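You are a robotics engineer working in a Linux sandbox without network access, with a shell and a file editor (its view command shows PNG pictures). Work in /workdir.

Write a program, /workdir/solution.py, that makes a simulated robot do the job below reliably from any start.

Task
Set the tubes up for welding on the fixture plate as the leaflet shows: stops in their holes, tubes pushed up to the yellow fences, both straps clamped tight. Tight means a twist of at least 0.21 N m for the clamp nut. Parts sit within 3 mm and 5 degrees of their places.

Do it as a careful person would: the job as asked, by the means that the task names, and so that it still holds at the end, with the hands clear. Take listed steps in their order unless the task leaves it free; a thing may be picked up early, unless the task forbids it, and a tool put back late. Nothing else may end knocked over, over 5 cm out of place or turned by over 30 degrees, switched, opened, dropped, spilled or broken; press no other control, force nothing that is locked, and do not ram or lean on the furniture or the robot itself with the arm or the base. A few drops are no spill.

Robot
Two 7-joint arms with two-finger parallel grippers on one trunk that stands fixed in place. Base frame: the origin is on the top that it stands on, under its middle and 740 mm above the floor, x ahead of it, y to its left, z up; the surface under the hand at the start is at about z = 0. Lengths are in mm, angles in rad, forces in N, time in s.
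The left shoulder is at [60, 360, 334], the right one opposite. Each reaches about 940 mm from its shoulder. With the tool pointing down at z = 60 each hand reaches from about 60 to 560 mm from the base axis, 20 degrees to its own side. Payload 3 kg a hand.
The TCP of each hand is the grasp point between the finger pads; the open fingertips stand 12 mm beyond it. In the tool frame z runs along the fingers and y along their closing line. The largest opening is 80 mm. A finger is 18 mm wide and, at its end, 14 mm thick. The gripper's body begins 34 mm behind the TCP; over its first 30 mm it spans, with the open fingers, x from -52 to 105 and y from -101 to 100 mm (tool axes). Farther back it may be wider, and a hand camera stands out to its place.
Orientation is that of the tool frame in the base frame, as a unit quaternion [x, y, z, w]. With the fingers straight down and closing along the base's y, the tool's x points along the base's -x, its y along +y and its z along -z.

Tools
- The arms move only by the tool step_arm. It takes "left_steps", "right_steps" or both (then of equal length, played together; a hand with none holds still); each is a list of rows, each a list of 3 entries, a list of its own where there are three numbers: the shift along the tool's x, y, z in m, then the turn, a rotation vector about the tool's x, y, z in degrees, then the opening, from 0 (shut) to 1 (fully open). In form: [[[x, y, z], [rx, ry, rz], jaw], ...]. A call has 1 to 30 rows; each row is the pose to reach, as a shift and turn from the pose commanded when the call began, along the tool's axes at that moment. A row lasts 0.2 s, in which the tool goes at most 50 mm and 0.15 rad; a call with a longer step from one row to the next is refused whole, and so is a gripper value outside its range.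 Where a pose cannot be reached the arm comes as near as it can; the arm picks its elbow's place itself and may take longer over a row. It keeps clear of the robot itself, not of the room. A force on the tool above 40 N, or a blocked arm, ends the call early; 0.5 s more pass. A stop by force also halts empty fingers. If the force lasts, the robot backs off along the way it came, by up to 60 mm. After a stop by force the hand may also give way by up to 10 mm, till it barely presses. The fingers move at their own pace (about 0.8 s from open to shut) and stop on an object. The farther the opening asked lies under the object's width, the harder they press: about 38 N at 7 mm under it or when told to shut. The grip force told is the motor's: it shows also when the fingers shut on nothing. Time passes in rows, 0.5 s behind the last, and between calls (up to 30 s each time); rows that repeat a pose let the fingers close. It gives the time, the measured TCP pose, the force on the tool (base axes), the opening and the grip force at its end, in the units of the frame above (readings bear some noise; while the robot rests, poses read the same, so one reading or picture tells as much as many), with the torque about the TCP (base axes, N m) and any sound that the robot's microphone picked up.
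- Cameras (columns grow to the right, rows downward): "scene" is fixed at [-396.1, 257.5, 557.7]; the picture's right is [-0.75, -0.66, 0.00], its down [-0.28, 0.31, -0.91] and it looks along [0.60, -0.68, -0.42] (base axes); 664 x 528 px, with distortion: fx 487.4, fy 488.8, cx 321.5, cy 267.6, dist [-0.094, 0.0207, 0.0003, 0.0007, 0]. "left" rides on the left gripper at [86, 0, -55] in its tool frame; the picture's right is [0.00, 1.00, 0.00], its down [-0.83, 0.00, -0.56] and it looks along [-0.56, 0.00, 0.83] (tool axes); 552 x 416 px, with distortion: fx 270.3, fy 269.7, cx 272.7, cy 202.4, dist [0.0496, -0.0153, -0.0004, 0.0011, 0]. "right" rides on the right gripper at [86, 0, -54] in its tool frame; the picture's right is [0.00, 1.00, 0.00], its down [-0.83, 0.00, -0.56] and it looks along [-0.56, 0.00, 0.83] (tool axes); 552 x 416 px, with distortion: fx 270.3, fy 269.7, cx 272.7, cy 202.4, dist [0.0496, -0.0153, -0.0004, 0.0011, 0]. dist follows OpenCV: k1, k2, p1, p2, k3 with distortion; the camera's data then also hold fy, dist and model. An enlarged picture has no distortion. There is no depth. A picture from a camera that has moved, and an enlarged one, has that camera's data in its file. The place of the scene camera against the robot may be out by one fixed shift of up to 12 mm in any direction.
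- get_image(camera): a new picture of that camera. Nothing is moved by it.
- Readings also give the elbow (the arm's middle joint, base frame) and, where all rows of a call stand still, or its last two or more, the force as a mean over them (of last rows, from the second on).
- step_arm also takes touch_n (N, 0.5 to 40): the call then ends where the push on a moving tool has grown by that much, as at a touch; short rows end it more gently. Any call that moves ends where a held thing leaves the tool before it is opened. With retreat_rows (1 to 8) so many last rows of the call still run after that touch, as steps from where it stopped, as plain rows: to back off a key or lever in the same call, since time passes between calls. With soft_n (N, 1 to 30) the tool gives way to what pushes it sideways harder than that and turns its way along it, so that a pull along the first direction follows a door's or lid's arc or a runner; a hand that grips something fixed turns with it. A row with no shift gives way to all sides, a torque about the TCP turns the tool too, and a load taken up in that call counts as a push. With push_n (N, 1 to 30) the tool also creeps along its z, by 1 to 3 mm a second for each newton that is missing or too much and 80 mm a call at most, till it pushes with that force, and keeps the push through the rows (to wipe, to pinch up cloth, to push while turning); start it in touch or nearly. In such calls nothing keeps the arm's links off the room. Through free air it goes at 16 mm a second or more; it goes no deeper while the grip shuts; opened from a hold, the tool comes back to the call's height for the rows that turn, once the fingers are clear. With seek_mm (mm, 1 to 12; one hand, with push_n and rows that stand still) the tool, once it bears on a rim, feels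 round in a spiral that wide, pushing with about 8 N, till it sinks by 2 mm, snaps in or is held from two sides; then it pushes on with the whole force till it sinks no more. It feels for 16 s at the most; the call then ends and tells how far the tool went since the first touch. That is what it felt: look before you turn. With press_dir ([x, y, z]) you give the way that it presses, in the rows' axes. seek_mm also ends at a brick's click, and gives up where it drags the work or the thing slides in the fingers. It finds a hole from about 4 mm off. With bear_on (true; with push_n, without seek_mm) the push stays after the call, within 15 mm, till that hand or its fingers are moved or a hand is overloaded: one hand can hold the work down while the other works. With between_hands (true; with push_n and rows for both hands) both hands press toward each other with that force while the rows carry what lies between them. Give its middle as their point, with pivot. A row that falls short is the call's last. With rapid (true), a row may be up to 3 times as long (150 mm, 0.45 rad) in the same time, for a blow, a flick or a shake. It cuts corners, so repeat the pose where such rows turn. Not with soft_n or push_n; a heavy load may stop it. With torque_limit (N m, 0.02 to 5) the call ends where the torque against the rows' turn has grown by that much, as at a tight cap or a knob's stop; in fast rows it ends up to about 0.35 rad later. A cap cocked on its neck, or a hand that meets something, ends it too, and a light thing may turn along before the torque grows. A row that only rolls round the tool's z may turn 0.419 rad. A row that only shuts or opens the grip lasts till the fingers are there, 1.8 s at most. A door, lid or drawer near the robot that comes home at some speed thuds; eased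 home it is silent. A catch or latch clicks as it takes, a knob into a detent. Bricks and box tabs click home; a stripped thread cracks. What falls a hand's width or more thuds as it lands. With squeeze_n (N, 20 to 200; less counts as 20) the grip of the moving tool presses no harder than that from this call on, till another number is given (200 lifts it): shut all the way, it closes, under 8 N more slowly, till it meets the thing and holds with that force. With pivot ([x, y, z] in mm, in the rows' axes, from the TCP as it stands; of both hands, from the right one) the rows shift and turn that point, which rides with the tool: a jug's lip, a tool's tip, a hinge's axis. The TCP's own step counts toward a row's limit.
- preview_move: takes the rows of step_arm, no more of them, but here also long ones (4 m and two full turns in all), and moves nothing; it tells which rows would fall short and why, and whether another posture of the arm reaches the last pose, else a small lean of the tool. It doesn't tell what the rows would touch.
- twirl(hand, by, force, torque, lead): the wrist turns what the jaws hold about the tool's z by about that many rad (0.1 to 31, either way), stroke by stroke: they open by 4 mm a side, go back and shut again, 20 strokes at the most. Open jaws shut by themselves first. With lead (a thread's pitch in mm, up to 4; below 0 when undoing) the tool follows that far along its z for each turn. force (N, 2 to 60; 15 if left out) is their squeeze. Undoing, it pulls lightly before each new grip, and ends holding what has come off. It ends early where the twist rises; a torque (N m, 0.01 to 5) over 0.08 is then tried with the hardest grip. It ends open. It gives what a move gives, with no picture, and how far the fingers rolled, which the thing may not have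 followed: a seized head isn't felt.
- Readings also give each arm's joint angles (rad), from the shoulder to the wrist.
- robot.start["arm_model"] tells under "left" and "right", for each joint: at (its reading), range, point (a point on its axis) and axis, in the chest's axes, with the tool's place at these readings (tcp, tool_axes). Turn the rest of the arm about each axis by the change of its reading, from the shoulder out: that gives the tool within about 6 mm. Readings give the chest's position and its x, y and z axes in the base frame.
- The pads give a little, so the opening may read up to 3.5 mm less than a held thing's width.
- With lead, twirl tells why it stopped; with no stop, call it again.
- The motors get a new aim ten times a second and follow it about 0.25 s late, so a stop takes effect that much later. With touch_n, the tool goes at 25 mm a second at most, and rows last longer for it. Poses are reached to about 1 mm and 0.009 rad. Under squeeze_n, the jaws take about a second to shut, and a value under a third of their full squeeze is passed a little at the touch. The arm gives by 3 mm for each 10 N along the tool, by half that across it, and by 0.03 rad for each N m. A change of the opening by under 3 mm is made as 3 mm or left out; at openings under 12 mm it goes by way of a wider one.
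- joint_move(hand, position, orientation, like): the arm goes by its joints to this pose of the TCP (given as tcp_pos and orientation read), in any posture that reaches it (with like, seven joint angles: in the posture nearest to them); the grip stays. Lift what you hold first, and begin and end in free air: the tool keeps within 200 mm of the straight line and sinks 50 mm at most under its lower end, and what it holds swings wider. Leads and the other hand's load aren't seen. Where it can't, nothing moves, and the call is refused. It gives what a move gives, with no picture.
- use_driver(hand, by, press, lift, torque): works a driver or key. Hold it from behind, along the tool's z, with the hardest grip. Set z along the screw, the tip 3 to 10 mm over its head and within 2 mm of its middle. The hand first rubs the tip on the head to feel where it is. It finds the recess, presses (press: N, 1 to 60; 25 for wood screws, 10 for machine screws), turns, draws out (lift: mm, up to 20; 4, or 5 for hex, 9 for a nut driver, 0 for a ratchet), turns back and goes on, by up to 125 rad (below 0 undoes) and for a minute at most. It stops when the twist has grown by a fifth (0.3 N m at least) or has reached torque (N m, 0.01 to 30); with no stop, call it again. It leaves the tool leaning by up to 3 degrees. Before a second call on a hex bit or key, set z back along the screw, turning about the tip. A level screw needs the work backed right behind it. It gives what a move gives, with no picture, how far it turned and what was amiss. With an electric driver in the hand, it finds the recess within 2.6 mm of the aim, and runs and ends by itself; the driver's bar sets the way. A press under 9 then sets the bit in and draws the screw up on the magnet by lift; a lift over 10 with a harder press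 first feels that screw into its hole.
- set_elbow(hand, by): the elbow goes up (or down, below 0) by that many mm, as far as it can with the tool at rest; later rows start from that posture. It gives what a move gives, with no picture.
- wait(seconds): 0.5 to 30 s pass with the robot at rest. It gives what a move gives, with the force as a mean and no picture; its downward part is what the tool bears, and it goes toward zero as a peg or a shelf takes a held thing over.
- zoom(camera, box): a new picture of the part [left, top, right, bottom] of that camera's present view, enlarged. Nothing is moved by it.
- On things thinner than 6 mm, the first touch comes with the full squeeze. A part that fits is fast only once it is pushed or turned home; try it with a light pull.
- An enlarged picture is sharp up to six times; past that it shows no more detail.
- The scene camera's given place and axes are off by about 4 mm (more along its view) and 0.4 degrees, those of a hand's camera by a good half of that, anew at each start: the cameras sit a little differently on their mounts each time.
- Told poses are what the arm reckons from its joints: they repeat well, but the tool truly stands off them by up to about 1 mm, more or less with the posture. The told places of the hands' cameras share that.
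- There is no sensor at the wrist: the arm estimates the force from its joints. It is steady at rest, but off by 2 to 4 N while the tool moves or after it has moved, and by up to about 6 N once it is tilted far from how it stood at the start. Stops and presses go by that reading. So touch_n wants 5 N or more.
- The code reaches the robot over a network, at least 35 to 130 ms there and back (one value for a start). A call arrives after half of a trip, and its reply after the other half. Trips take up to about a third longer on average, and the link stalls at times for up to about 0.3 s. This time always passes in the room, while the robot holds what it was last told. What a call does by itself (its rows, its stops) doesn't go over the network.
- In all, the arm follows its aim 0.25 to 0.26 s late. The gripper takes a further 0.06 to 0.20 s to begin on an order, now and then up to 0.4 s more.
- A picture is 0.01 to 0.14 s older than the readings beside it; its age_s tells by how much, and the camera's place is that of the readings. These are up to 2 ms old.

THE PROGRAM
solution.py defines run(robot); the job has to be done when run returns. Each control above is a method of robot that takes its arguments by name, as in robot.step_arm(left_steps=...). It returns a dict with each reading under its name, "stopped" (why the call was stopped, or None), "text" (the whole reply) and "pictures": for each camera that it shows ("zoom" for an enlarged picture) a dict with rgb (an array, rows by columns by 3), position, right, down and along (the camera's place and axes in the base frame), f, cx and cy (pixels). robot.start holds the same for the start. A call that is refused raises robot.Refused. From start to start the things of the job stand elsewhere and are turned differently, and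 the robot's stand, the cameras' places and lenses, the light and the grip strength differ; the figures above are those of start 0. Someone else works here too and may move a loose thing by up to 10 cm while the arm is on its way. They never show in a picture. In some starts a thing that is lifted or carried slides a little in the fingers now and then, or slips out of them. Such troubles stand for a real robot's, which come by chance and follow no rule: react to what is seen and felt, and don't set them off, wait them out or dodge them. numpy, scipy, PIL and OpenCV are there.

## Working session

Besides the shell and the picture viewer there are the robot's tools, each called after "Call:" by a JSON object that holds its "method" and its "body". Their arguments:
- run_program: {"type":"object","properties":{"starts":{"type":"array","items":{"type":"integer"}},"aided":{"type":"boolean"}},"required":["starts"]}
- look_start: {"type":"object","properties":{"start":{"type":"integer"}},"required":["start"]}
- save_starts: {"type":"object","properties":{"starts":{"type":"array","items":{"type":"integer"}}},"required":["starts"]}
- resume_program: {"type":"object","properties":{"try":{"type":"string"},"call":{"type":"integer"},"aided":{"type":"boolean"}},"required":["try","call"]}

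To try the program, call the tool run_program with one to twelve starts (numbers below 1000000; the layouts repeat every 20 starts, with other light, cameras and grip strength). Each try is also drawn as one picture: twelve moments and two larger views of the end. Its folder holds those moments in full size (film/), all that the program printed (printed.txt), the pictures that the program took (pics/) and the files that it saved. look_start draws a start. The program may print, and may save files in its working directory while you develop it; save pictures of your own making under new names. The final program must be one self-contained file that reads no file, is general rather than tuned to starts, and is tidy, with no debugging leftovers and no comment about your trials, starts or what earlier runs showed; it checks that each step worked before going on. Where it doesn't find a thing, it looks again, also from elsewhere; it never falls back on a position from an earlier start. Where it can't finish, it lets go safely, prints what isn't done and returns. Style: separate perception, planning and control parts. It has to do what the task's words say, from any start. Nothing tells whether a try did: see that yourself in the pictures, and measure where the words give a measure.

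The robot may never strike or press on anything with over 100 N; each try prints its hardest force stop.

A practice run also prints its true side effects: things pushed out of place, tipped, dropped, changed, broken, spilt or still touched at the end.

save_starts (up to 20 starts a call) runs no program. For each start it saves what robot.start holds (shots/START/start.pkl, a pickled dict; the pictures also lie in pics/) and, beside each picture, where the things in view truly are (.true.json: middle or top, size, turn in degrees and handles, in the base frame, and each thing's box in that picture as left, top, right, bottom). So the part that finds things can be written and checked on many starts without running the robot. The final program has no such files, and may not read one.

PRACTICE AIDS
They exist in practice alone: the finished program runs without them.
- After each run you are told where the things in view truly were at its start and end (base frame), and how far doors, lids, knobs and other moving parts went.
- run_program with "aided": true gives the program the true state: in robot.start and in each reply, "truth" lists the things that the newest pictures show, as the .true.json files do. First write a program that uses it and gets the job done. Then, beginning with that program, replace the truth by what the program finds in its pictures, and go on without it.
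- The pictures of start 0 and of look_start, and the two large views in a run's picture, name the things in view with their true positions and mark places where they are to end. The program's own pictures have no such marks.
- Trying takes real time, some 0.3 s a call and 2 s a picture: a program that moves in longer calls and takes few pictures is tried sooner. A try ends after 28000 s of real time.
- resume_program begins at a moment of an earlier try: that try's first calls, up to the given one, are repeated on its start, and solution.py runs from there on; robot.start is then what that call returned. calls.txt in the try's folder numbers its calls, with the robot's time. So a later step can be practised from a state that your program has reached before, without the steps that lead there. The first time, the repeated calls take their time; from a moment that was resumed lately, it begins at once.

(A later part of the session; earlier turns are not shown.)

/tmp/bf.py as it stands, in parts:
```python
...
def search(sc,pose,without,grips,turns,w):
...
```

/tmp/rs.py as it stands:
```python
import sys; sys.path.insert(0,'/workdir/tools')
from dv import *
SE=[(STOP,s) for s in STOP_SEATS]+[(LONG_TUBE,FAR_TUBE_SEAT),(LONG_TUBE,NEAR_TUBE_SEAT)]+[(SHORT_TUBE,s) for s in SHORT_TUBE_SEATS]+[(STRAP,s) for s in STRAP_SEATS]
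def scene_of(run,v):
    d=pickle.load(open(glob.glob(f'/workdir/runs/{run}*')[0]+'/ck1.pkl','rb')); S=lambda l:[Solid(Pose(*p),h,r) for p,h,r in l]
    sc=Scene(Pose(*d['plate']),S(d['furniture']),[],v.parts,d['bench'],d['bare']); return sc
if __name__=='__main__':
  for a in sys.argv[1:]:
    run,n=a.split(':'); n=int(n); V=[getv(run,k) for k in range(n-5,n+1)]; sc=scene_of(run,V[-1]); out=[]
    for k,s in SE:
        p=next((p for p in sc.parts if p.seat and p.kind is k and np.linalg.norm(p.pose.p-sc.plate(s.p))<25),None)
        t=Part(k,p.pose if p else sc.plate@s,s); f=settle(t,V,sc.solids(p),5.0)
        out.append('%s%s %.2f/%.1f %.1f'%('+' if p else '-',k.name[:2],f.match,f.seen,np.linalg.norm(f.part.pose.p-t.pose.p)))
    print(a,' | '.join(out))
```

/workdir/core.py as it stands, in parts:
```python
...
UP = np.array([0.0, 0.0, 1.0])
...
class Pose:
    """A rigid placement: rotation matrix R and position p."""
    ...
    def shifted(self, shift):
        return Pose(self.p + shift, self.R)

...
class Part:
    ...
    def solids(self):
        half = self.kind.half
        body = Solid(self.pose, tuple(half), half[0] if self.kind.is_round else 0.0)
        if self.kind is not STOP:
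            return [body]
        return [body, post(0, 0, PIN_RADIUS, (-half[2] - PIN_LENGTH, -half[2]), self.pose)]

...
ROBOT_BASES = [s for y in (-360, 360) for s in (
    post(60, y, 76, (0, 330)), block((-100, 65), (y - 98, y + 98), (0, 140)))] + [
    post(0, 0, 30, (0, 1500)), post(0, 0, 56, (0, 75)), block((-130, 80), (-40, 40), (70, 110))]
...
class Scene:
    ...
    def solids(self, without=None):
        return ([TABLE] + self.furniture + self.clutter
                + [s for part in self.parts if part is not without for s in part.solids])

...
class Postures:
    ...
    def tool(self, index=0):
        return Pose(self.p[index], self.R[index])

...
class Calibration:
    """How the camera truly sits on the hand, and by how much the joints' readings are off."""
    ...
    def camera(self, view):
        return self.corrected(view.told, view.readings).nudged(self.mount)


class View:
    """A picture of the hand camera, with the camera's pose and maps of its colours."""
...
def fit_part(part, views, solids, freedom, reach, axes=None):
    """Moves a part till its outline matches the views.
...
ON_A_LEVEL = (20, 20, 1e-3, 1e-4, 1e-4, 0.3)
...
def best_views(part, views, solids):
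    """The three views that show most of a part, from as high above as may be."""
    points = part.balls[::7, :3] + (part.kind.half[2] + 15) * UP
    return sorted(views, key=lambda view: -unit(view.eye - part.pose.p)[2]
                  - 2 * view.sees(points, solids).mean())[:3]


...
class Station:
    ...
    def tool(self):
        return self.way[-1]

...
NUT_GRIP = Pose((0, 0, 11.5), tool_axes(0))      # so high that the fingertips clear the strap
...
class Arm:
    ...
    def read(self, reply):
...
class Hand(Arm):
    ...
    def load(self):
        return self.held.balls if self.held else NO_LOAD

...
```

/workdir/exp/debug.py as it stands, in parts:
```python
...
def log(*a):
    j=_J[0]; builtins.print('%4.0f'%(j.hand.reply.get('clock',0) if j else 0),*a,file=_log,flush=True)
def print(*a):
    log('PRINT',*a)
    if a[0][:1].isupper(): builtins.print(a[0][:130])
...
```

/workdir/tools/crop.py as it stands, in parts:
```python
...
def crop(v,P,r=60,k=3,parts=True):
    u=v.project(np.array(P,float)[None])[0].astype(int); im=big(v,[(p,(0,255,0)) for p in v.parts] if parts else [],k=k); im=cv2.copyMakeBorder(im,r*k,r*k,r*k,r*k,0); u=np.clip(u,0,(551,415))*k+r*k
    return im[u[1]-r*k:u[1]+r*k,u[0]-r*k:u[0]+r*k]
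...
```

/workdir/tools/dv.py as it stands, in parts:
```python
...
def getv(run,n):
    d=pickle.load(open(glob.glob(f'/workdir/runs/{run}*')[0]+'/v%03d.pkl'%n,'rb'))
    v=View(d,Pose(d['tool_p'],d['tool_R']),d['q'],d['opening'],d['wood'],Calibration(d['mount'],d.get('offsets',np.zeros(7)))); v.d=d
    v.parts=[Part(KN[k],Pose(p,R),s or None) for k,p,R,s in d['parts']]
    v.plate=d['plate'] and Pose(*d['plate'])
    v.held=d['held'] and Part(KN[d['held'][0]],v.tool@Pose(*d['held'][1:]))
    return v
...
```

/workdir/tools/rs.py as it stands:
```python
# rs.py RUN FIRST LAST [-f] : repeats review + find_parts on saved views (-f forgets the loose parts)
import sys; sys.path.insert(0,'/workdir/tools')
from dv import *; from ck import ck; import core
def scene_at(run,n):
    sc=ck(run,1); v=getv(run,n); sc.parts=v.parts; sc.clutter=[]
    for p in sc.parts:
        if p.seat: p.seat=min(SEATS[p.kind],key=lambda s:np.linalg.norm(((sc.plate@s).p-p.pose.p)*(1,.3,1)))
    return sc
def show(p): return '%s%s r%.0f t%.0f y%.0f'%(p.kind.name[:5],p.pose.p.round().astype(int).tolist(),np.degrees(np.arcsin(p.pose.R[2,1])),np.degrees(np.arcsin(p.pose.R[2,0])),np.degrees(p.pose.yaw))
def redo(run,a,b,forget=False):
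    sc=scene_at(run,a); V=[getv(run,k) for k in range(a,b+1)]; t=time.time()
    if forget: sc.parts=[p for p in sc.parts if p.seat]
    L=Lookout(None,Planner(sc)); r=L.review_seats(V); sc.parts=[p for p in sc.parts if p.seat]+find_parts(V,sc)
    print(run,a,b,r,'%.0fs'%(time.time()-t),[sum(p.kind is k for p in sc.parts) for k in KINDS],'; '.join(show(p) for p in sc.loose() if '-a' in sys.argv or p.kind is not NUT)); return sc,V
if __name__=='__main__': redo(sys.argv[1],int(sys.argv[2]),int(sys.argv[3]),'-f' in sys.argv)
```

```bash
cd /workdir && for s in 10; do echo "=== $s"; grep -E "MISS|ODD|DROP|PRINT|stock|settle.*(nut|long)|freeing|pick the (nut|long)|drag" runs/055_start$s/log.txt | cut -c1-150 | awk '$1>380' | sed 's/plate \[[^]]*\]//' | head -90; done; cat tools/crop.py
```

```text
=== 10
 431 freeing the stop at (390, -754) Transfer the stop at (390, -754) 4s
 485 pick the long tube at (339, -56) cost 0.0 0.2 2.4 (339,-56,20.3 y0 p0) -> (369,-374,40.3 y-90 p0) open 41.0 31.0
 491   settle v51 long tube m 1.00 s 0.78 d [ 0.95 -0.55  0.  ] at [340.13 -56.91  12.77] e 1.00
 505 DROP long tube (358,-195,177.9 y88 p8)
 507 PRINT Looking again: the long tube is not in the fingers.
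 527 stock v57 36s [0, 2, 3, 2, 2]  clutter []
 527 MISS long tube [351.0, -188.0, 48.0] 103.0 15 [0.0, 96.0] [424.8    6.97  32.77] [-0. -0.  1.]
 527 ODD the long tube at (425, 7) [424.8    6.97  32.77] [-0. -0.  1.]
 527 pick the long tube at (425, 7) cost 0.0 0.3 2.4 (425,7,40.3 y-7 p0) -> (369,-374,40.3 y-90 p0) open 41.0 31.0
 548   settle v58 long tube m 0.58 s 0.68 d [-31.01   3.67  -0.  ] at [393.78  10.64  32.77] e 1.00
 548 PRINT Looking again: the long tube at (425, 7) is no longer there.
 569 stock v64 15s [0, 2, 3, 2, 2]  clutter [[331.0, -87.0, 21.0]]
 569 MISS long tube [351.0, -188.0, 48.0] 103.0 15 [0.0, 96.0] [428.79   3.76  12.77] [-0.  0.  1.]
 569 ODD the long tube at (429, 9) [429.18   8.56  32.77] [-0. -0.  1.]
 569 pick the long tube at (429, 9) cost 0.0 0.3 2.4 (429,9,40.3 y172 p0) -> (369,-374,40.3 y-90 p0) open 41.0 31.0
 591   settle v65 long tube m 0.43 s 0.66 d [34.85 -6.67  0.  ] at [464.03   1.89  32.77] e 0.86
 591 PRINT Looking again: the long tube at (429, 9) is no longer there.
 621 stock v71 44s [0, 2, 3, 2, 2]  clutter [[329.0, -96.0, 24.0], [-33.0, -668.0, 62.0]]
 621 MISS long tube [351.0, -188.0, 48.0] 103.0 15 [0.0, 96.0] [423.27   4.91  32.77] [-0. -0.  1.]
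 621 ODD the long tube at (423, 5) [423.27   4.91  32.77] [-0. -0.  1.]
 621 pick the long tube at (429, 4) cost 0.0 0.4 2.4 (429,4,20.3 y-7 p0) -> (369,-374,40.3 y-90 p0) open 41.0 31.0
 643   settle v72 long tube m 0.00 s 0.00 d [0. 0. 0.] at [428.6    3.87  12.77] e 0.60
 643 PRINT Looking again: the long tube at (429, 4) is no longer there.
 664 stock v78 37s [0, 2, 3, 2, 2]  clutter []
 664 ODD the long tube at (351, -188) [ 350.89 -188.5    48.62] [-0.25 -0.    0.97]
 664 pick the long tube at (351, -188) cost 0.0 0.0 2.4 (350,-187,55.9 y102 p15) -> (369,-374,40.3 y-90 p0) open 41.0 31.0
 687   settle v79 long tube m 0.84 s 0.82 d [ 1.27 -1.44 -0.  ] at [ 352.17 -189.94   48.62] e 1.00
 720   settle v81 long tube m 1.00 s 1.00 d [-0.53 -1.54  0.  ] at [ 368.86 -375.68   32.77] e 1.00
 742   settle v82 long tube m 1.00 s 1.00 d [ 0.27 -0.28  0.  ] at [ 369.45 -365.35   32.77] e 1.00
 768   settle v83 long tube m 1.00 s 1.00 d [-0.58 -0.42  0.  ] at [ 389.44 -365.78   32.77] e 1.00
 768 pick the long tube at (429, 4) cost 0.0 0.4 2.6 (429,4,20.3 y172 p0) -> (269,-445,40.3 y89 p0) open 41.0 35.0
 774   settle v84 long tube m 0.89 s 0.78 d [-0.76 -0.41 -0.  ] at [427.79   3.47  12.77] e 1.00
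 806   settle v86 long tube m 1.00 s 1.00 d [ 0.08 -1.32  0.  ] at [ 268.78 -447.54   32.77] e 1.00
 831   settle v87 long tube m 1.00 s 1.00 d [ 1.14 -0.33  0.  ] at [ 269.51 -372.26   32.77] e 1.00
 854   settle v88 long tube m 1.00 s 1.00 d [-0.02  0.26  0.  ] at [ 239.4  -372.11   32.77] e 1.00
 941 freeing the strap at (424, -657) Transfer the strap at (424, -657) 2s
 941 freeing the short tube at (471, -710) Transfer the strap at (424, -657) 7s
 961 DROP strap (496,-336,156.0 y-88 p18)
 964 PRINT Looking again: the strap is not in the fingers.
 984 stock v102 16s [0, 0, 1, 2, 2]  clutter []
 984 freeing the short tube at (471, -710) Stroke the short tube at (471, -710) 2s
 984 drag the short tube at (471, -710) [ 7.07 36.32  0.  ] (471,-710,37.3 y-101 p0) cost 0.4
1108   settle v112 long tube m 1.00 s 1.00 d [-0.14  0.32  0.  ] at [ 239.11 -371.76   32.77] e 1.00
1131   settle v113 long tube m 0.98 s 0.89 d [-0.02  0.49  0.  ] at [ 241.01 -371.72   32.77] e 1.00
1153   settle v114 long tube m 0.99 s 1.00 d [-0.34  0.06  0.  ] at [ 240.36 -364.9    32.77] e 1.00
1204 freeing the nut at (461, -246) Transfer the nut at (461, -246) 0s
1204 freeing the strap at (531, -340) Transfer the nut at (461, -246) 2s
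1204 pick the nut at (461, -246) cost 0.0 0.2 0.2 (461,-246,14.3 y0 p0) -> (308,-72,14.3 y0 p0) open 46.0 46.0
1212   settle v120 nut m 1.00 s 1.00 d [-0.13  0.05  0.  ] at [ 461.13 -245.75    6.27] e 0.60
1223 DROP nut (440,-136,105.0 y-7 p-5)
1227 PRINT Looking again: the nut is not in the fingers.
1247 stock v126 18s [0, 0, 0, 1, 2]  clutter []
1247 freeing the nut at (490, -127) Transfer the nut at (490, -127) 1s
1247 freeing the strap at (532, -339) Transfer the nut at (490, -127) 6s
1247 pick the nut at (490, -127) cost 0.0 0.3 0.2 (490,-127,14.3 y44 p0) -> (308,-72,14.3 y0 p0) open 46.0 46.0
1268   settle v127 nut m 0.97 s 1.00 d [-1.73 -1.54 -0.  ] at [ 488.38 -128.6     6.27] e 0.60
1286 freeing the strap at (532, -339) Stroke the strap at (532, -339) 1s
1286 drag the strap at (532, -339) [-65.9  134.75   0.  ] (532,-339,24.3 y-3 p0) cost 0.5
1365 pick the nut at (308, -72) cost 0.0 0.2 1.0 (308,-72,14.3 y0 p0) -> (315,-266,79.0 y-45 p0) open 46.0 46.0
1373   settle v136 nut m 0.91 s 1.00 d [-0.33 -0.19 -0.  ] at [307.8  -72.08   6.27] e 0.60
1431 PRINT Looking again: the nut is not in the fingers.
1464 stock v144 16s [0, 0, 0, 0, 1]  clutter [[-33.0, -616.0, 62.0]]
1464 MISS clamp nut [313.0, -292.0, 35.0] -175.0 90 [14.0, 56.0] [ 485.92 -445.15    6.27] [0. 0. 1.]
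1499 stock v150 21s [0, 0, 0, 0, 2]  clutter [[-33.0, -616.0, 62.0]]
1499 MISS clamp nut [313.0, -292.0, 35.0] -175.0 90 [14.0, 56.0] [ 487.69 -442.57   26.27] [0. 0. 1.]
1499 ODD the nut at (488, -443) [ 487.69 -442.57   26.27] [0. 0. 1.]
1520   settle v151 long tube m 0.91 s 0.91 d [0.08 0.04 0.  ] at [ 389.38 -366.25   32.77] e 1.00
1538   settle v155 long tube m 0.92 s 0.91 d [-0.17  0.21  0.  ] at [ 240.35 -364.97   32.77] e 1.00
1549 pick the nut at (488, -443) cost 0.0 0.2 1.0 (488,-443,34.3 y0 p0) -> (315,-266,79.0 y-45 p0) open 46.0 46.0
1558   settle v159 nut m 0.09 s 1.00 d [ 2.04  1.46 -0.  ] at [ 489.73 -441.11   26.27] e 0.60
1558 PRINT Looking again: the nut at (488, -443) is no longer there.
1580 stock v165 19s [0, 0, 0, 0, 2]  clutter []
1580 MISS clamp nut [313.0, -292.0, 35.0] -175.0 90 [14.0, 56.0] [ 487.36 -443.17   26.27] [ 0. -0.  1.]
1580 ODD the nut at (487, -443) [ 487.36 -443.17   26.27] [ 0. -0.  1.]
1580 pick the nut at (487, -443) cost 0.0 0.2 1.0 (487,-443,34.3 y29 p0) -> (315,-266,79.0 y-45 p0) open 46.0 46.0
1597   settle v166 nut m 0.09 s 1.00 d [ 1.26  0.65 -0.  ] at [ 488.62 -442.52   26.27] e 0.60
1597 PRINT Looking again: the nut at (487, -443) is no longer there.
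1617 stock v172 12s [0, 0, 0, 0, 2]  clutter []
1617 MISS clamp nut [313.0, -292.0, 35.0] -175.0 90 [14.0, 56.0] [ 489.72 -440.66   26.27] [0. 0. 1.]
1617 ODD the nut at (490, -441) [ 489.72 -440.66   26.27] [0. 0. 1.]
1617 pick the nut at (490, -441) cost 0.0 0.2 1.0 (490,-441,34.3 y135 p0) -> (315,-266,79.0 y-45 p0) open 46.0 46.0
1637   settle v173 nut m 0.03 s 1.00 d [-0.86  1.94  0.  ] at [ 488.86 -438.72   26.27] e 0.60
1637 PRINT Looking again: the nut at (490, -441) is no longer there.
1658 stock v179 17s [0, 0, 0, 0, 2]  clutter []
1658 MISS clamp nut [313.0, -292.0, 35.0] -175.0 90 [14.0, 56.0] [ 489.24 -438.84   26.27] [0. 0. 1.]
1658 ODD the nut at (489, -439) [ 489.24 -438.84   26.27] [0. 0. 1.]
1658 pick the nut at (489, -439) cost 0.0 0.2 1.0 (489,-439,34.3 y165 p0) -> (315,-266,79.0 y-45 p0) open 46.0 46.0
1680   settle v180 nut m 0.06 s 1.00 d [-2.4   2.33  0.  ] at [ 486.84 -436.51   26.27] e 0.60
1680 PRINT Looking again: the nut at (489, -439) is no longer there.
1711 stock v186 12s [0, 0, 0, 0, 2]  clutter [[-32.0, -666.0, 62.0]]
import sys; sys.path.insert(0,'/workdir/tools')
from dv import *
def crop(v,P,r=60,k=3,parts=True):
    u=v.project(np.array(P,float)[None])[0].astype(int); im=big(v,[(p,(0,255,0)) for p in v.parts] if parts else [],k=k); im=cv2.copyMakeBorder(im,r*k,r*k,r*k,r*k,0); u=np.clip(u,0,(551,415))*k+r*k
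    return im[u[1]-r*k:u[1]+r*k,u[0]-r*k:u[0]+r*k]
if __name__=='__main__':
    P=eval(sys.argv[2]); ims=[crop(getv(sys.argv[1],int(n)),P,45) for n in sys.argv[3:]]; cv2.imwrite('/workdir/v/t.png',np.hstack(ims))
```

```bash
cd /workdir && awk '$1>1370 && $1<1435' runs/055_start10/log.txt | cut -c1-200; echo; grep -vE "shift|review" runs/055_start4/log.txt | awk '/DROP long/{f=1} f{print; n++} n>62{exit}' | sed 's/plate \[[^]]*\]//' | cut -c1-170; echo; grep -vE "shift|review" runs/055_start18/log.txt | awk '/DROP long/{f=1} f{print; n++} n>30{exit}' | sed 's/plate \[[^]]*\]//' | cut -c1-170;  grep -E "freeing|stock|MISS|ODD" runs/055_start18/log.txt | sed 's/plate \[[^]]*\]//' | cut -c1-170 | head -30
```

```text
1373   settle v136 nut m 0.91 s 1.00 d [-0.33 -0.19 -0.  ] at [307.8  -72.08   6.27] e 0.60
1378   descend gap -0.6 off [0.18 0.01] cmd [-0.07  0.08 -0.5 ] deg 0.48 F [-3.2  1.5  1.8] 
1381   picked w 29.0 F [-1.7  2.5  0.2]
1390   held v137 m 0.82 s 0.53 d [ 0.11 -0.05  0.96] deg [ 0.    0.03 -0.  ] e 0.60
1390   shift [-0.16  0.31]
1395   descend gap 1.7 off [ 0.49 -0.09] cmd [-0.19 -0.12 -0.05] deg 0.27 F [-3.   0.9  6.1] 
1398   roll -0.90 of -0.90 0.15 [0.47 0.35 2.7 ] None 
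1403   roll 2.24 of 2.25 0.12 [ 0.28 -0.5   2.3 ] 0.42 
1406 == tighten
1412   shift [0.13 0.1 ]
1420   descend gap 1.1 off [0.42 0.16] cmd [0.07 0.11 0.38] deg 0.12 F [-1.8  4.1  5.3] 
1421   felt -1.9 squeeze 43.7 [-0.72  0.21  1.2   2.6   2.74 -0.5   0.83]
1427   descend gap -0.3 off [-0.08 -0.05] cmd [-0.02  0.04 -0.51] deg 0.14 F [-2.9  1.9  0.6] 
1430   winder span 1.92 [-0.55  0.43  1.13  2.69  2.14 -0.46  0.44] [ 0.31 -0.02 -0.19]
1431 PRINT Looking again: the nut is not in the fingers.
1432   play False [ 314.83 -265.23   74.57] want [ 314.72 -265.41  129.77] F [-3.5  2.4  0.4] in row 3 : passed its limit at 49 N (the readings are from after the stop)
1433   play False [ 314.83 -265.23   74.57] want [ 314.72 -265.41  129.77] F [-3.7  2.2  1.5] in row 4 : passed its limit at 50 N (the readings are from after the stop)

 761 DROP long tube (408,-623,159.8 y-63 p-26)
 764 PRINT Looking again: the long tube is not in the fingers.
 798 stock v76 67s [0, 1, 3, 2, 1]  clutter []
 798 MISS clamp nut [496.0, -581.0, 7.0] 43.0 5 [-1.0, 14.0] [ 448.29 -324.04    6.17] [0. 0. 1.]
 842 stock v82 55s [0, 1, 3, 2, 1]  clutter []
 842 MISS clamp nut [496.0, -581.0, 7.0] 43.0 5 [-1.0, 14.0] [ 448.28 -324.04    6.17] [0. 0. 1.]
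 877   settle v83 long tube m 0.89 s 1.00 d [ 0.08 -0.07  0.  ] at [ 382.53 -572.4    32.67] e 1.00
 877   inspect v83 long tube [-7.69 -7.69  0.  ] deg -1.88
 877 shove {} 0.0 the long tube at (383, -572) [ 0.27  7.93 -0.  ] (377,-728,39.2 y88 p0) cost 0.3
 890   descend gap -0.3 off [ 0.36 -0.1 ] cmd [-0.46 -0.1  -0.22] deg 0.09 F [ 1.7  1.4 -2.6] 
 892   play True [ 378.23 -712.12   39.97] want [ 377.96 -709.59   39.17] F [-1.2 -7.8 -4. ] 
 900   settle v84 long tube m 0.90 s 1.00 d [ 0.2  -1.02  0.  ] at [ 383.04 -565.39   32.67] e 1.00
 900   inspect v84 long tube [-7.04 -0.7  -0.  ] deg -1.90
 900 shove {} 0.0 the long tube at (383, -565) [ 7.01 -0.24  0.  ] (353,-564,39.2 y-1 p0) cost 0.1
 906   swing True [-0.26  0.01 -0.34  2.86  0.02  0.27 -0.59] [-0.6   0.01 -0.01  2.86  0.01  0.27 -0.59] None
 911   descend gap 0.5 off [0.42 0.15] cmd [0.19 0.15 0.44] deg 0.40 F [-0.4  1.5 -1. ] 
 913   play True [ 368.06 -564.75   39.45] want [ 369.95 -564.87   39.17] F [-6.   2.4  0.8] 
 920   settle v85 long tube m 1.00 s 1.00 d [-0.72 -0.11  0.  ] at [ 389.51 -565.66   32.67] e 1.00
 920   inspect v85 long tube [-0.8  -0.75  0.  ] deg 0.08
 920 == put_in long tube [-123.5  -99.5   12.5] ck12
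 920 pick the long tube at (498, -599) cost 7.3 1.5 0.3 (487,-561,42.6 y106 p26) -> (261,-615,48.1 y-90 p30) open 41.0 41.0
 928   settle v86 long tube m 0.30 s 0.74 d [  4.27 -13.19   0.  ] at [ 502.73 -612.24   24.  ] e 0.00
 928 PRINT Looking again: the long tube at (498, -599) is no longer there.
 950 stock v92 50s [0, 1, 3, 2, 1]  clutter []
 950 MISS clamp nut [496.0, -581.0, 7.0] 43.0 5 [-1.0, 14.0] [ 448.08 -323.61    6.17] [0. 0. 1.]
 997 stock v98 38s [0, 1, 3, 2, 1]  clutter [[-32.0, -719.0, 62.0]]
 997 MISS clamp nut [496.0, -581.0, 7.0] 43.0 5 [-1.0, 14.0] [ 448.38 -324.01    6.17] [0. 0. 1.]
 997 == put_in long tube [-123.5  -99.5   12.5] ck13
 997 pick the long tube at (499, -599) cost 7.3 5.6 0.3 (487,-561,42.6 y106 p26) -> (261,-615,48.1 y-90 p30) open 41.0 41.0
1031   settle v99 long tube m 0.30 s 0.74 d [  4.16 -13.21   0.  ] at [ 502.67 -612.21   24.  ] e 0.00
1031 PRINT Looking again: the long tube at (499, -599) is no longer there.
1057 stock v105 22s [0, 1, 3, 2, 1]  clutter [[-33.0, -716.0, 62.0]]
1057 MISS clamp nut [496.0, -581.0, 7.0] 43.0 5 [-1.0, 14.0] [ 448.13 -324.      6.17] [0. 0. 1.]
1110 stock v111 29s [0, 1, 3, 2, 1]  clutter [[-33.0, -716.0, 62.0]]
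1110 MISS clamp nut [496.0, -581.0, 7.0] 43.0 5 [-1.0, 14.0] [ 448.13 -323.94    6.17] [0. 0. 1.]
1110 == put_in long tube [-123.5  -99.5   12.5] ck14
1110 pick the long tube at (499, -599) cost 7.3 9.6 0.3 (487,-561,42.6 y106 p26) -> (261,-615,48.1 y-90 p30) open 41.0 41.0
1145   settle v112 long tube m 1.00 s 0.69 d [ 2.43 -8.36  0.  ] at [ 501.14 -607.38   24.  ] e 0.60
1145 PRINT Planning anew: there is less room for the hand than it seemed.
1145 == put_in long tube [-123.5  -99.5   12.5] ck15
1145 pick the long tube at (501, -607) cost 8.5 9.6 0.3 (490,-569,46.6 y106 p26) -> (261,-615,52.1 y-90 p30) open 41.0 41.0
1147   settle v113 long tube m 0.99 s 0.71 d [ 2.  -6.3  0. ] at [ 503.15 -613.69   24.  ] e 0.60
1147 PRINT Planning anew: there is less room for the hand than it seemed.
1147 == put_in long tube [-123.5  -99.5   12.5] ck16
1147 freeing the long tube at (503, -614) NoneType None 4s
1147 PRINT Looking again: no long tube can be gripped.
1174 stock v119 21s [0, 1, 3, 2, 1]  clutter []
1174 MISS clamp nut [496.0, -581.0, 7.0] 43.0 5 [-1.0, 14.0] [ 447.99 -323.19    6.17] [0. 0. 1.]
1220 stock v125 46s [0, 1, 3, 2, 1]  clutter [[-32.0, -703.0, 62.0]]
1220 MISS clamp nut [496.0, -581.0, 7.0] 43.0 5 [-1.0, 14.0] [ 448.31 -323.73    6.17] [0. 0. 1.]
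1220 == put_in long tube [-123.5  -99.5   12.5] ck17
1220 pick the long tube at (498, -599) cost 7.3 9.3 0.3 (487,-561,43.4 y106 p26) -> (261,-615,48.1 y-90 p30) open 41.0 41.0
1254   settle v126 long tube m 0.96 s 0.69 d [  3.4  -10.15   0.  ] at [ 501.8  -609.16   24.78] e 0.60
1254 PRINT Planning anew: there is less room for the hand than it seemed.
1254 == put_in long tube [-123.5  -99.5   12.5] ck18
1254 pick the long tube at (502, -609) cost 8.5 9.7 0.3 (490,-571,47.3 y106 p26) -> (261,-615,52.1 y-90 p30) open 41.0 41.0
1256   settle v127 long tube m 0.99 s 0.71 d [ 0.54 -1.56  0.  ] at [ 502.34 -610.72   24.78] e 0.60
1261   descend gap -0.2 off [-0.58 -0.35] cmd [-0.21 -0.17  0.03] deg 0.49 F [ 0.9  1.5 -0.2] 
1264   picked w 25.0 F [ 0.2  2.1 -5.3]
1270   held v128 m 0.96 s 0.46 d [-7.59  0.25 13.09] deg [  0.16 -20.94  -0.09] e 0.60
1276   play False [ 260.83 -625.     57.21] want [ 260.88 -624.01   49.89] F [-0.1  1.4 -1. ] in row 5 : changed by as much as was asked
1278   play False [ 261.03 -624.7    56.11] want [ 260.88 -624.01   49.89] F [-1.1  2.5 14.5] in row 4 : changed by as much as was asked
1278   descend gap 6.1 off [ 0.33 -0.39] cmd [ 0.33 -0.39  6.11] deg 1.49 F [-1.1  2.5 14.5] in row 4 : changed by as much as was asked

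 443 DROP long tube (432,-227,169.3 y47 p-25)
 446 PRINT Looking again: the long tube is not in the fingers.
 467 stock v40 76s [0, 1, 3, 2, 1]  clutter [[406.0, -302.0, 19.0], [420.0, -243.0, 27.0], [433.0, -177.0, 21.0], [457.0, -104.0, 31.0]]
 467 MISS long tube [429.0, -212.0, 23.0] 75.0 90 [0.0, 45.0] [374.36   4.87  12.5 ] [ 0. -0.  1.]
 467 MISS clamp nut [434.0, -173.0, 7.0] 95.0 4 [-1.0, 14.0] [ 438.44 -438.89    6.  ] [-0.  0.  1.]
 504   swing False [ 0.84 -1.3  -0.66  2.75 -0.26  2.1   0.71] [ 0.7  -1.19 -0.53  2.72 -0.2   2.04  0.61] None
 504   swing False [ 0.84 -1.3  -0.66  2.75 -0.26  2.1   0.71] [ 0.7  -1.19 -0.53  2.72 -0.2   2.04  0.61] None
 504   swing False [ 0.84 -1.3  -0.66  2.75 -0.26  2.1   0.71] [ 0.7  -1.19 -0.53  2.72 -0.2   2.04  0.61] None
 504   swing False [ 0.84 -1.3  -0.66  2.75 -0.26  2.1   0.71] [ 0.7  -1.19 -0.53  2.72 -0.2   2.04  0.61] None
 504   swing False [ 0.84 -1.3  -0.66  2.75 -0.26  2.1   0.71] [ 0.7  -1.19 -0.53  2.72 -0.2   2.04  0.61] None
 535 stock v46 69s [0, 2, 3, 2, 2]  clutter [[-76.0, -629.0, 62.0]]
 535 MISS long tube [429.0, -212.0, 23.0] 75.0 90 [0.0, 45.0] [ 430.36 -212.97   32.5 ] [-0. -0.  1.]
 535 MISS clamp nut [434.0, -173.0, 7.0] 95.0 4 [-1.0, 14.0] [ 440.96 -435.1    26.  ] [ 0. -0.  1.]
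 535 ODD the long tube at (430, -213) [ 430.36 -212.97   32.5 ] [-0. -0.  1.]
 535 ODD the nut at (441, -435) [ 440.96 -435.1    26.  ] [ 0. -0.  1.]
 535 == put_in long tube [ 25.5 -99.5  12.5] ck9
 535 pick the long tube at (374, 5) cost 0.0 0.3 2.2 (374,5,20.0 y-178 p0) -> (320,-374,40.0 y89 p0) open 41.0 31.0
 566   settle v47 long tube m 1.00 s 0.76 d [-0.97 -0.94 -0.  ] at [373.42   3.8   12.5 ] e 1.00
 572   descend gap 0.2 off [ 0.33 -0.49] cmd [-0.03 -0.41 -0.09] deg 0.21 F [-0.8  1.3 -0.1] 
 574   picked w 25.2 F [-1.4  1.3 -4.5]
 585   swing True [ 0.61 -0.   -0.46  2.69 -1.55  0.19 -0.42] [ 0.37 -0.   -0.23  2.69 -1.55  0.18 -0.43] None
 590   held v48 m 0.75 s 0.27 d [-0.    0.04 -0.04] deg [ 0.01  0.36 -0.08] e 0.60
 596   descend gap 0.2 off [-0.    0.02] cmd [-0.03 -0.1  -0.22] deg 0.19 F [ 0.2  1.1 -1.9] 
 603   settle v49 long tube m 1.00 s 1.00 d [-0.17 -0.84  0.  ] at [ 319.95 -374.64   32.5 ] e 1.00
 603   inspect v49 long tube [-20.8  -10.17   0.  ] deg 0.11
 603 shove {} 0.0 the long tube at (320, -375) [-0.02 10.13 -0.  ] (320,-530,39.0 y-89 p0) cost 0.4
 614   descend gap 0.4 off [-0.14 -0.32] cmd [-0.27 -0.37  0.18] deg 0.35 F [-0.2  0.1 -0.4] 
 616   play True [ 320.28 -511.45   39.23] want [ 320.37 -509.9    39.  ] F [ 0.  -4.7 -0.2] 
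 624   settle v50 long tube m 1.00 s 1.00 d [ 0.17 -0.1   0.  ] at [ 320.26 -364.7    32.5 ] e 1.00
 624   inspect v50 long tube [-20.71  -0.42  -0.  ] deg 0.16
 624 shove {} 0.0 the long tube at (320, -365) [20.71  0.06  0.  ] (290,-340,46.0 y-179 p0) cost 1.2
  53 stock v12 83s [6, 2, 3, 2, 2]  clutter []
  53 ODD the stop at (345, -587) [ 345.08 -587.09   12.  ] [-1.  0.  0.]
 200 stock v23 23s [4, 2, 3, 2, 2]  clutter []
 200 ODD the stop at (400, -653) [ 400.49 -652.61   12.  ] [-1. -0.  0.]
 200 ODD the stop at (345, -587) [ 344.97 -587.37   12.  ] [-1. -0. -0.]
 340 freeing the stop at (345, -587) Transfer the stop at (345, -587) 2s
 467 stock v40 76s [0, 1, 3, 2, 1]  clutter [[406.0, -302.0, 19.0], [420.0, -243.0, 27.0], [433.0, -177.0, 21.0], [457.0, -104.0, 31.0]]
 467 MISS long tube [429.0, -212.0, 23.0] 75.0 90 [0.0, 45.0] [374.36   4.87  12.5 ] [ 0. -0.  1.]
 467 MISS clamp nut [434.0, -173.0, 7.0] 95.0 4 [-1.0, 14.0] [ 438.44 -438.89    6.  ] [-0.  0.  1.]
 535 stock v46 69s [0, 2, 3, 2, 2]  clutter [[-76.0, -629.0, 62.0]]
 535 MISS long tube [429.0, -212.0, 23.0] 75.0 90 [0.0, 45.0] [ 430.36 -212.97   32.5 ] [-0. -0.  1.]
 535 MISS clamp nut [434.0, -173.0, 7.0] 95.0 4 [-1.0, 14.0] [ 440.96 -435.1    26.  ] [ 0. -0.  1.]
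 535 ODD the long tube at (430, -213) [ 430.36 -212.97   32.5 ] [-0. -0.  1.]
 535 ODD the nut at (441, -435) [ 440.96 -435.1    26.  ] [ 0. -0.  1.]
 727 stock v61 15s [0, 1, 3, 2, 2]  clutter []
1043 stock v80 40s [0, 0, 3, 2, 2]  clutter []
1107 freeing the short tube at (435, -327) NoneType None 16s
1107 freeing the short tube at (353, -715) Stroke the short tube at (353, -715) 2s
1178 freeing the short tube at (435, -327) NoneType None 14s
1209 stock v92 13s [0, 0, 1, 2, 2]  clutter []
1209 freeing the short tube at (434, -327) NoneType None 7s
1269 stock v98 13s [0, 0, 1, 2, 2]  clutter []
1269 freeing the short tube at (434, -327) NoneType None 7s
1310 stock v104 20s [0, 0, 1, 2, 2]  clutter []
1310 freeing the short tube at (434, -327) NoneType None 16s
1362 stock v110 14s [0, 0, 1, 2, 2]  clutter []
1362 freeing the short tube at (435, -327) NoneType None 9s
1405 stock v116 19s [0, 0, 1, 2, 2]  clutter []
1405 freeing the short tube at (434, -328) NoneType None 8s
1467 stock v122 14s [0, 0, 1, 2, 2]  clutter []
```

```bash
cd /workdir && export OMP_NUM_THREADS=1 && python - <<'E'
import sys; sys.path.insert(0,'tools')
from crop import *
R='055_start10'
a=[crop(getv(R,n),P,40,k=4,parts=False) for n,P in ((120,(461,-246,6)),(127,(488,-128,6)),(136,(308,-72,6)),(137,getv(R,137).held.pose.p))]
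R='055_start2'
b=[crop(getv(R,n),(462,-506,15),40,k=4,parts=False) for n in (105,112,106,108)]
cv2.imwrite('v/t.png',np.vstack([np.hstack(a),np.hstack(b)]))
E
grep -h -A4 "held v.*s 0.5[0-9]" runs/055_start{0,5,6,11}/log.txt | grep -E "held|descend" | cut -c1-120 | tail -30
```

```text
 147   held v21 m 1.00 s 0.52 d [0.1  0.07 0.44] deg [ 0.   -0.    0.02] e 0.60
 152   descend gap -0.2 off [ 0.4  -0.49] cmd [ 0.49 -0.3  -0.02] deg 0.06 F [-0.2  0.1  1.4] 
 180   held v23 m 0.82 s 0.54 d [-0.28  0.01 -0.55] deg [-0.   -0.06  0.  ] e 0.60
 186   descend gap 0.9 off [-0.03  0.2 ] cmd [ 0.04 -0.12  0.25] deg 0.43 F [0.2 1.9 1.8] 
 278   held v32 m 1.00 s 0.54 d [-0.3   0.02 -1.27] deg [ 0.    0.03 -0.  ] e 0.60
 284   descend gap -0.1 off [ 0.53 -0.22] cmd [-0.23 -0.61 -0.38] deg 0.34 F [0.9 0.3 1.5] 
 309   held v34 m 1.00 s 0.56 d [-0.1   0.02  0.27] deg [-0.02 -0.01  0.  ] e 0.60
 315   descend gap 0.2 off [ 0.19 -0.13] cmd [-0.38 -0.07 -0.24] deg 0.38 F [0.9 0.2 1.1] 
 527   held v49 m 1.00 s 0.50 d [-3.71  0.04  2.92] deg [ 0.   -0.04  0.01] e 0.60
 533   descend gap 0.0 off [-0.24 -0.41] cmd [-0.36 -0.4   0.19] deg 0.41 F [ 1.7 -0.3 -0.6] 
1095   held v96 m 0.77 s 0.56 d [0.22 0.21 1.73] deg [ 0.01 -0.1  -0.23] e 0.62
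1102   descend gap 1.4 off [-0.27  0.52] cmd [-0.42 -0.12  0.08] deg 0.55 F [1.2 0.3 1.8] 
1139   held v100 m 1.00 s 0.56 d [0.38 0.07 0.65] deg [ 0.01  0.1  -0.03] e 0.86
1145   descend gap 0.4 off [-0.05 -0.25] cmd [0.16 0.14 0.03] deg 0.22 F [0.8 1.1 1.7] 
1182   held v105 m 1.00 s 0.53 d [ 0.   -0.02 -0.24] deg [ 0.   -0.09  0.  ] e 0.60
1187   descend gap 0.7 off [0.61 0.37] cmd [-0.01  0.54 -0.34] deg 0.55 F [ 1.9 -0.9  3.8] 
1620   held v115 m 1.00 s 0.53 d [-2.07  0.07  2.83] deg [-0.    0.02 -0.  ] e 0.60
1624   descend gap -0.1 off [ 0.79 -0.01] cmd [0.61 0.01 0.11] deg 0.47 F [ 1.1 -0.6  3.6] 
1645   held v117 m 1.00 s 0.50 d [ 0.17 -0.18  1.33] deg [-0.01  0.07 -0.  ] e 0.60
1651   descend gap 1.1 off [ 0.32 -0.47] cmd [ 0.18 -0.13 -0.31] deg 0.45 F [1.6 0.6 5.2] 
 152   held v21 m 0.90 s 0.58 d [-0.13 -0.   -0.08] deg [ 0.01 -0.1  -0.  ] e 0.60
 156   descend gap 11.6 off [ 0.04 -0.98] cmd [ 0.04 -0.98 11.59] deg 0.06 F [ 0.4 -0.8  0.8] in row 5 : changed by as m
 235   held v25 m 1.00 s 0.56 d [-0.09 -0.02  0.36] deg [-0.01 -0.03  0.  ] e 0.60
 242   descend gap 0.0 off [-0.29 -0.18] cmd [-0.25  0.17 -0.28] deg 0.40 F [ 0.6 -1.8 -0.1] 
 270   held v27 m 1.00 s 0.54 d [-0.12  0.06  0.08] deg [-0.   -0.02 -0.  ] e 0.60
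 276   descend gap 0.3 off [-0.05 -0.19] cmd [ 0.33 -0.    0.28] deg 0.43 F [ 0.4 -1.3  0.1] 
1213   held v104 m 1.00 s 0.50 d [ 0.01  0.19 -0.15] deg [ 0.03 -0.09  0.  ] e 0.60
1218   descend gap 0.5 off [ 0.15 -0.28] cmd [-0.16 -0.13 -0.26] deg 0.31 F [-0.2 -0.3  1.5] 
1516   held v107 m 1.00 s 0.56 d [ 0.25 -0.02  1.68] deg [-0.01  0.02  0.  ] e 0.60
1522   descend gap 0.5 off [-0.54 -0.03] cmd [-0.54 -0.06 -1.02] deg 0.33 F [-1.3  0.2  6.2] 
```

View /workdir/v/t.png

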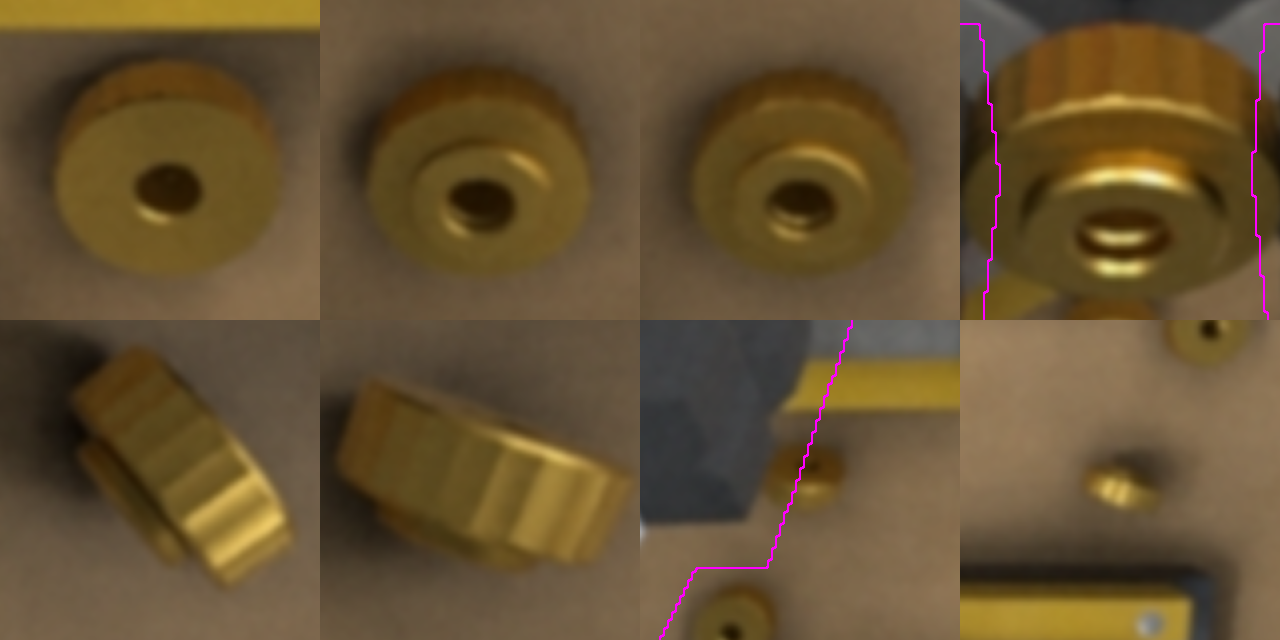

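```bash
cd /workdir && export OMP_NUM_THREADS=1 && python - <<'E'
import sys,re; sys.path.insert(0,'tools')
from crop import *
ims=[]
for f in sorted(glob.glob('runs/0[345]*/log.txt')):
    L=open(f).read().split('\n'); R=f.split('/')[1]; dropped=False; innut=False
    for i,l in enumerate(L):
        if 'nut is not in the fingers' in l or ('nut at' in l and 'no longer' in l): dropped=True
        if 'pick the' in l: innut='pick the nut' in l
        m=re.search(r'held v(\d+) m ([\d.]+)',l)
        if m and innut and dropped:
            try: v=getv(R+'/',int(m[1])) if False else None
            except: pass
            try:
                d=pickle.load(open(f'runs/{R}/v%03d.pkl'%int(m[1]),'rb'))
            except Exception: continue
            v=View(d,Pose(d['tool_p'],d['tool_R']),d['q'],d['opening'],d['wood'],Calibration(d['mount'],d.get('offsets',np.zeros(7)))); v.parts=[]
            im=crop(v,v.tool(d['held'][1]),45,k=2,parts=False).copy()
            felt=next((re.search(r'felt (\S+)',x)[1] for x in L[i:i+14] if 'felt' in x),'-')
            cv2.putText(im,f'{R[:3]}_{R[9:]} v{m[1]}',(2,14),0,0.5,(255,255,255),1); cv2.putText(im,f'm{m[2]} f{felt}',(2,174),0,0.5,(255,255,255),1); ims.append(im)
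print(len(ims)); w=8; ims+=[ims[0]*0]*(-len(ims)%w)
cv2.imwrite('v/t.png',np.vstack([np.hstack(ims[i:i+w]) for i in range(0,len(ims),w)]))
E
```

```text
17
```

View /workdir/v/t.png

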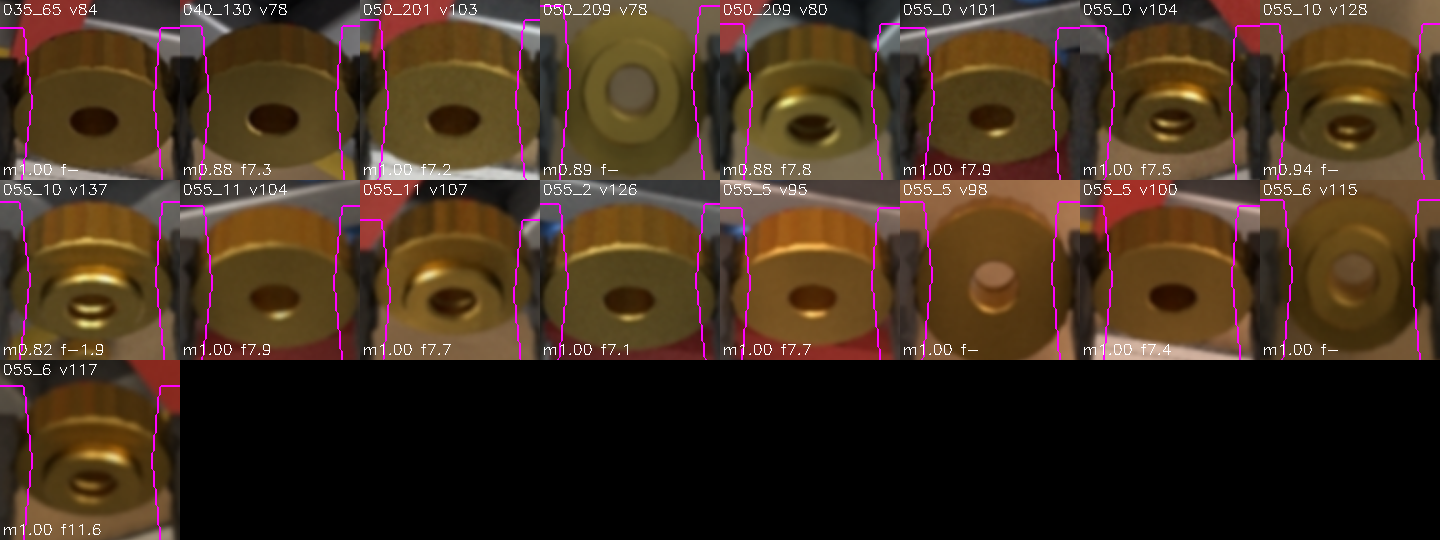

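```bash
cd /workdir && export OMP_NUM_THREADS=1
cat > /tmp/st.py <<'E'
import sys,re; sys.path.insert(0,'/workdir/tools')
from rs import *
import collections
S=collections.defaultdict(list); G=collections.defaultdict(list)
runs=sorted(glob.glob('/workdir/runs/05[23]*'))[int(sys.argv[1])::2]
for d in runs:
    R=d.split('/')[-1]; sc=ck(R+'/',1) if False else ck(R,1)
    last=getv(R,13); V=[getv(R,k) for k in range(1,7)]
    for v in V: v.camera=Calibration(last.d['mount'],last.d['offsets']).camera(v)
    for p in sc.parts:
        sol=sc.solids(p)[1:]+ROBOT_BASES; near=best_views(p,V,sol)
        f=fit_part(p,near,sol,ON_A_LEVEL,6.0); S[p.kind.name].append(f.match)
        for dz in (12,20):
            q=Part(p.kind,p.pose.shifted(dz*UP)); g=fit_part(q,best_views(q,V,sol),sol,ON_A_LEVEL,8.0); G[p.kind.name,dz].append((g.match,f.match-g.match))
pickle.dump((S,G),open('/tmp/st%s.pkl'%sys.argv[1],'wb'))
E
cat > /tmp/st2.py <<'E'
import pickle,numpy as np
np.set_printoptions(precision=2,suppress=True)
A=[pickle.load(open('/tmp/st%d.pkl'%i,'rb')) for i in (0,1)]
for k in A[0][0]:
    print(k,'true',np.percentile(A[0][0][k]+A[1][0][k],[0,3,10,25,50]))
    for dz in (12,20):
        g=np.array(A[0][1][k,dz]+A[1][1][k,dz]); print('   ghost',dz,np.percentile(g[:,0],[50,75,90,100]),'lead',np.percentile(g[:,1],[0,3,10,50]))
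E
python /tmp/st.py 0 & python /tmp/st.py 1; wait; python /tmp/st2.py
```

```text
stop true [0.91 0.94 0.96 0.99 1.  ]
   ghost 12 [0.67 0.78 0.83 1.  ] lead [0.   0.05 0.16 0.31]
   ghost 20 [0.54 0.6  0.67 1.  ] lead [0.   0.21 0.32 0.45]
long tube true [0.99 0.99 1.   1.   1.  ]
   ghost 12 [0.71 0.77 0.82 0.9 ] lead [0.1  0.15 0.18 0.29]
   ghost 20 [0.67 0.71 0.77 0.9 ] lead [0.1  0.17 0.23 0.33]
short tube true [0.8  0.99 0.99 1.   1.  ]
   ghost 12 [0.59 0.69 0.74 0.88] lead [0.12 0.2  0.26 0.41]
   ghost 20 [0.43 0.5  0.55 0.7 ] lead [0.3  0.36 0.45 0.56]
strap true [0.9  0.95 0.98 0.99 1.  ]
   ghost 12 [0.68 0.72 0.74 0.86] lead [0.14 0.16 0.25 0.31]
   ghost 20 [0.59 0.62 0.64 0.72] lead [0.27 0.31 0.35 0.41]
nut true [0.71 0.75 0.8  0.93 0.97]
   ghost 12 [0.58 0.62 0.66 0.74] lead [0.21 0.24 0.28 0.36]
   ghost 20 [0.46 0.47 0.49 0.53] lead [0.33 0.35 0.4  0.51]
```

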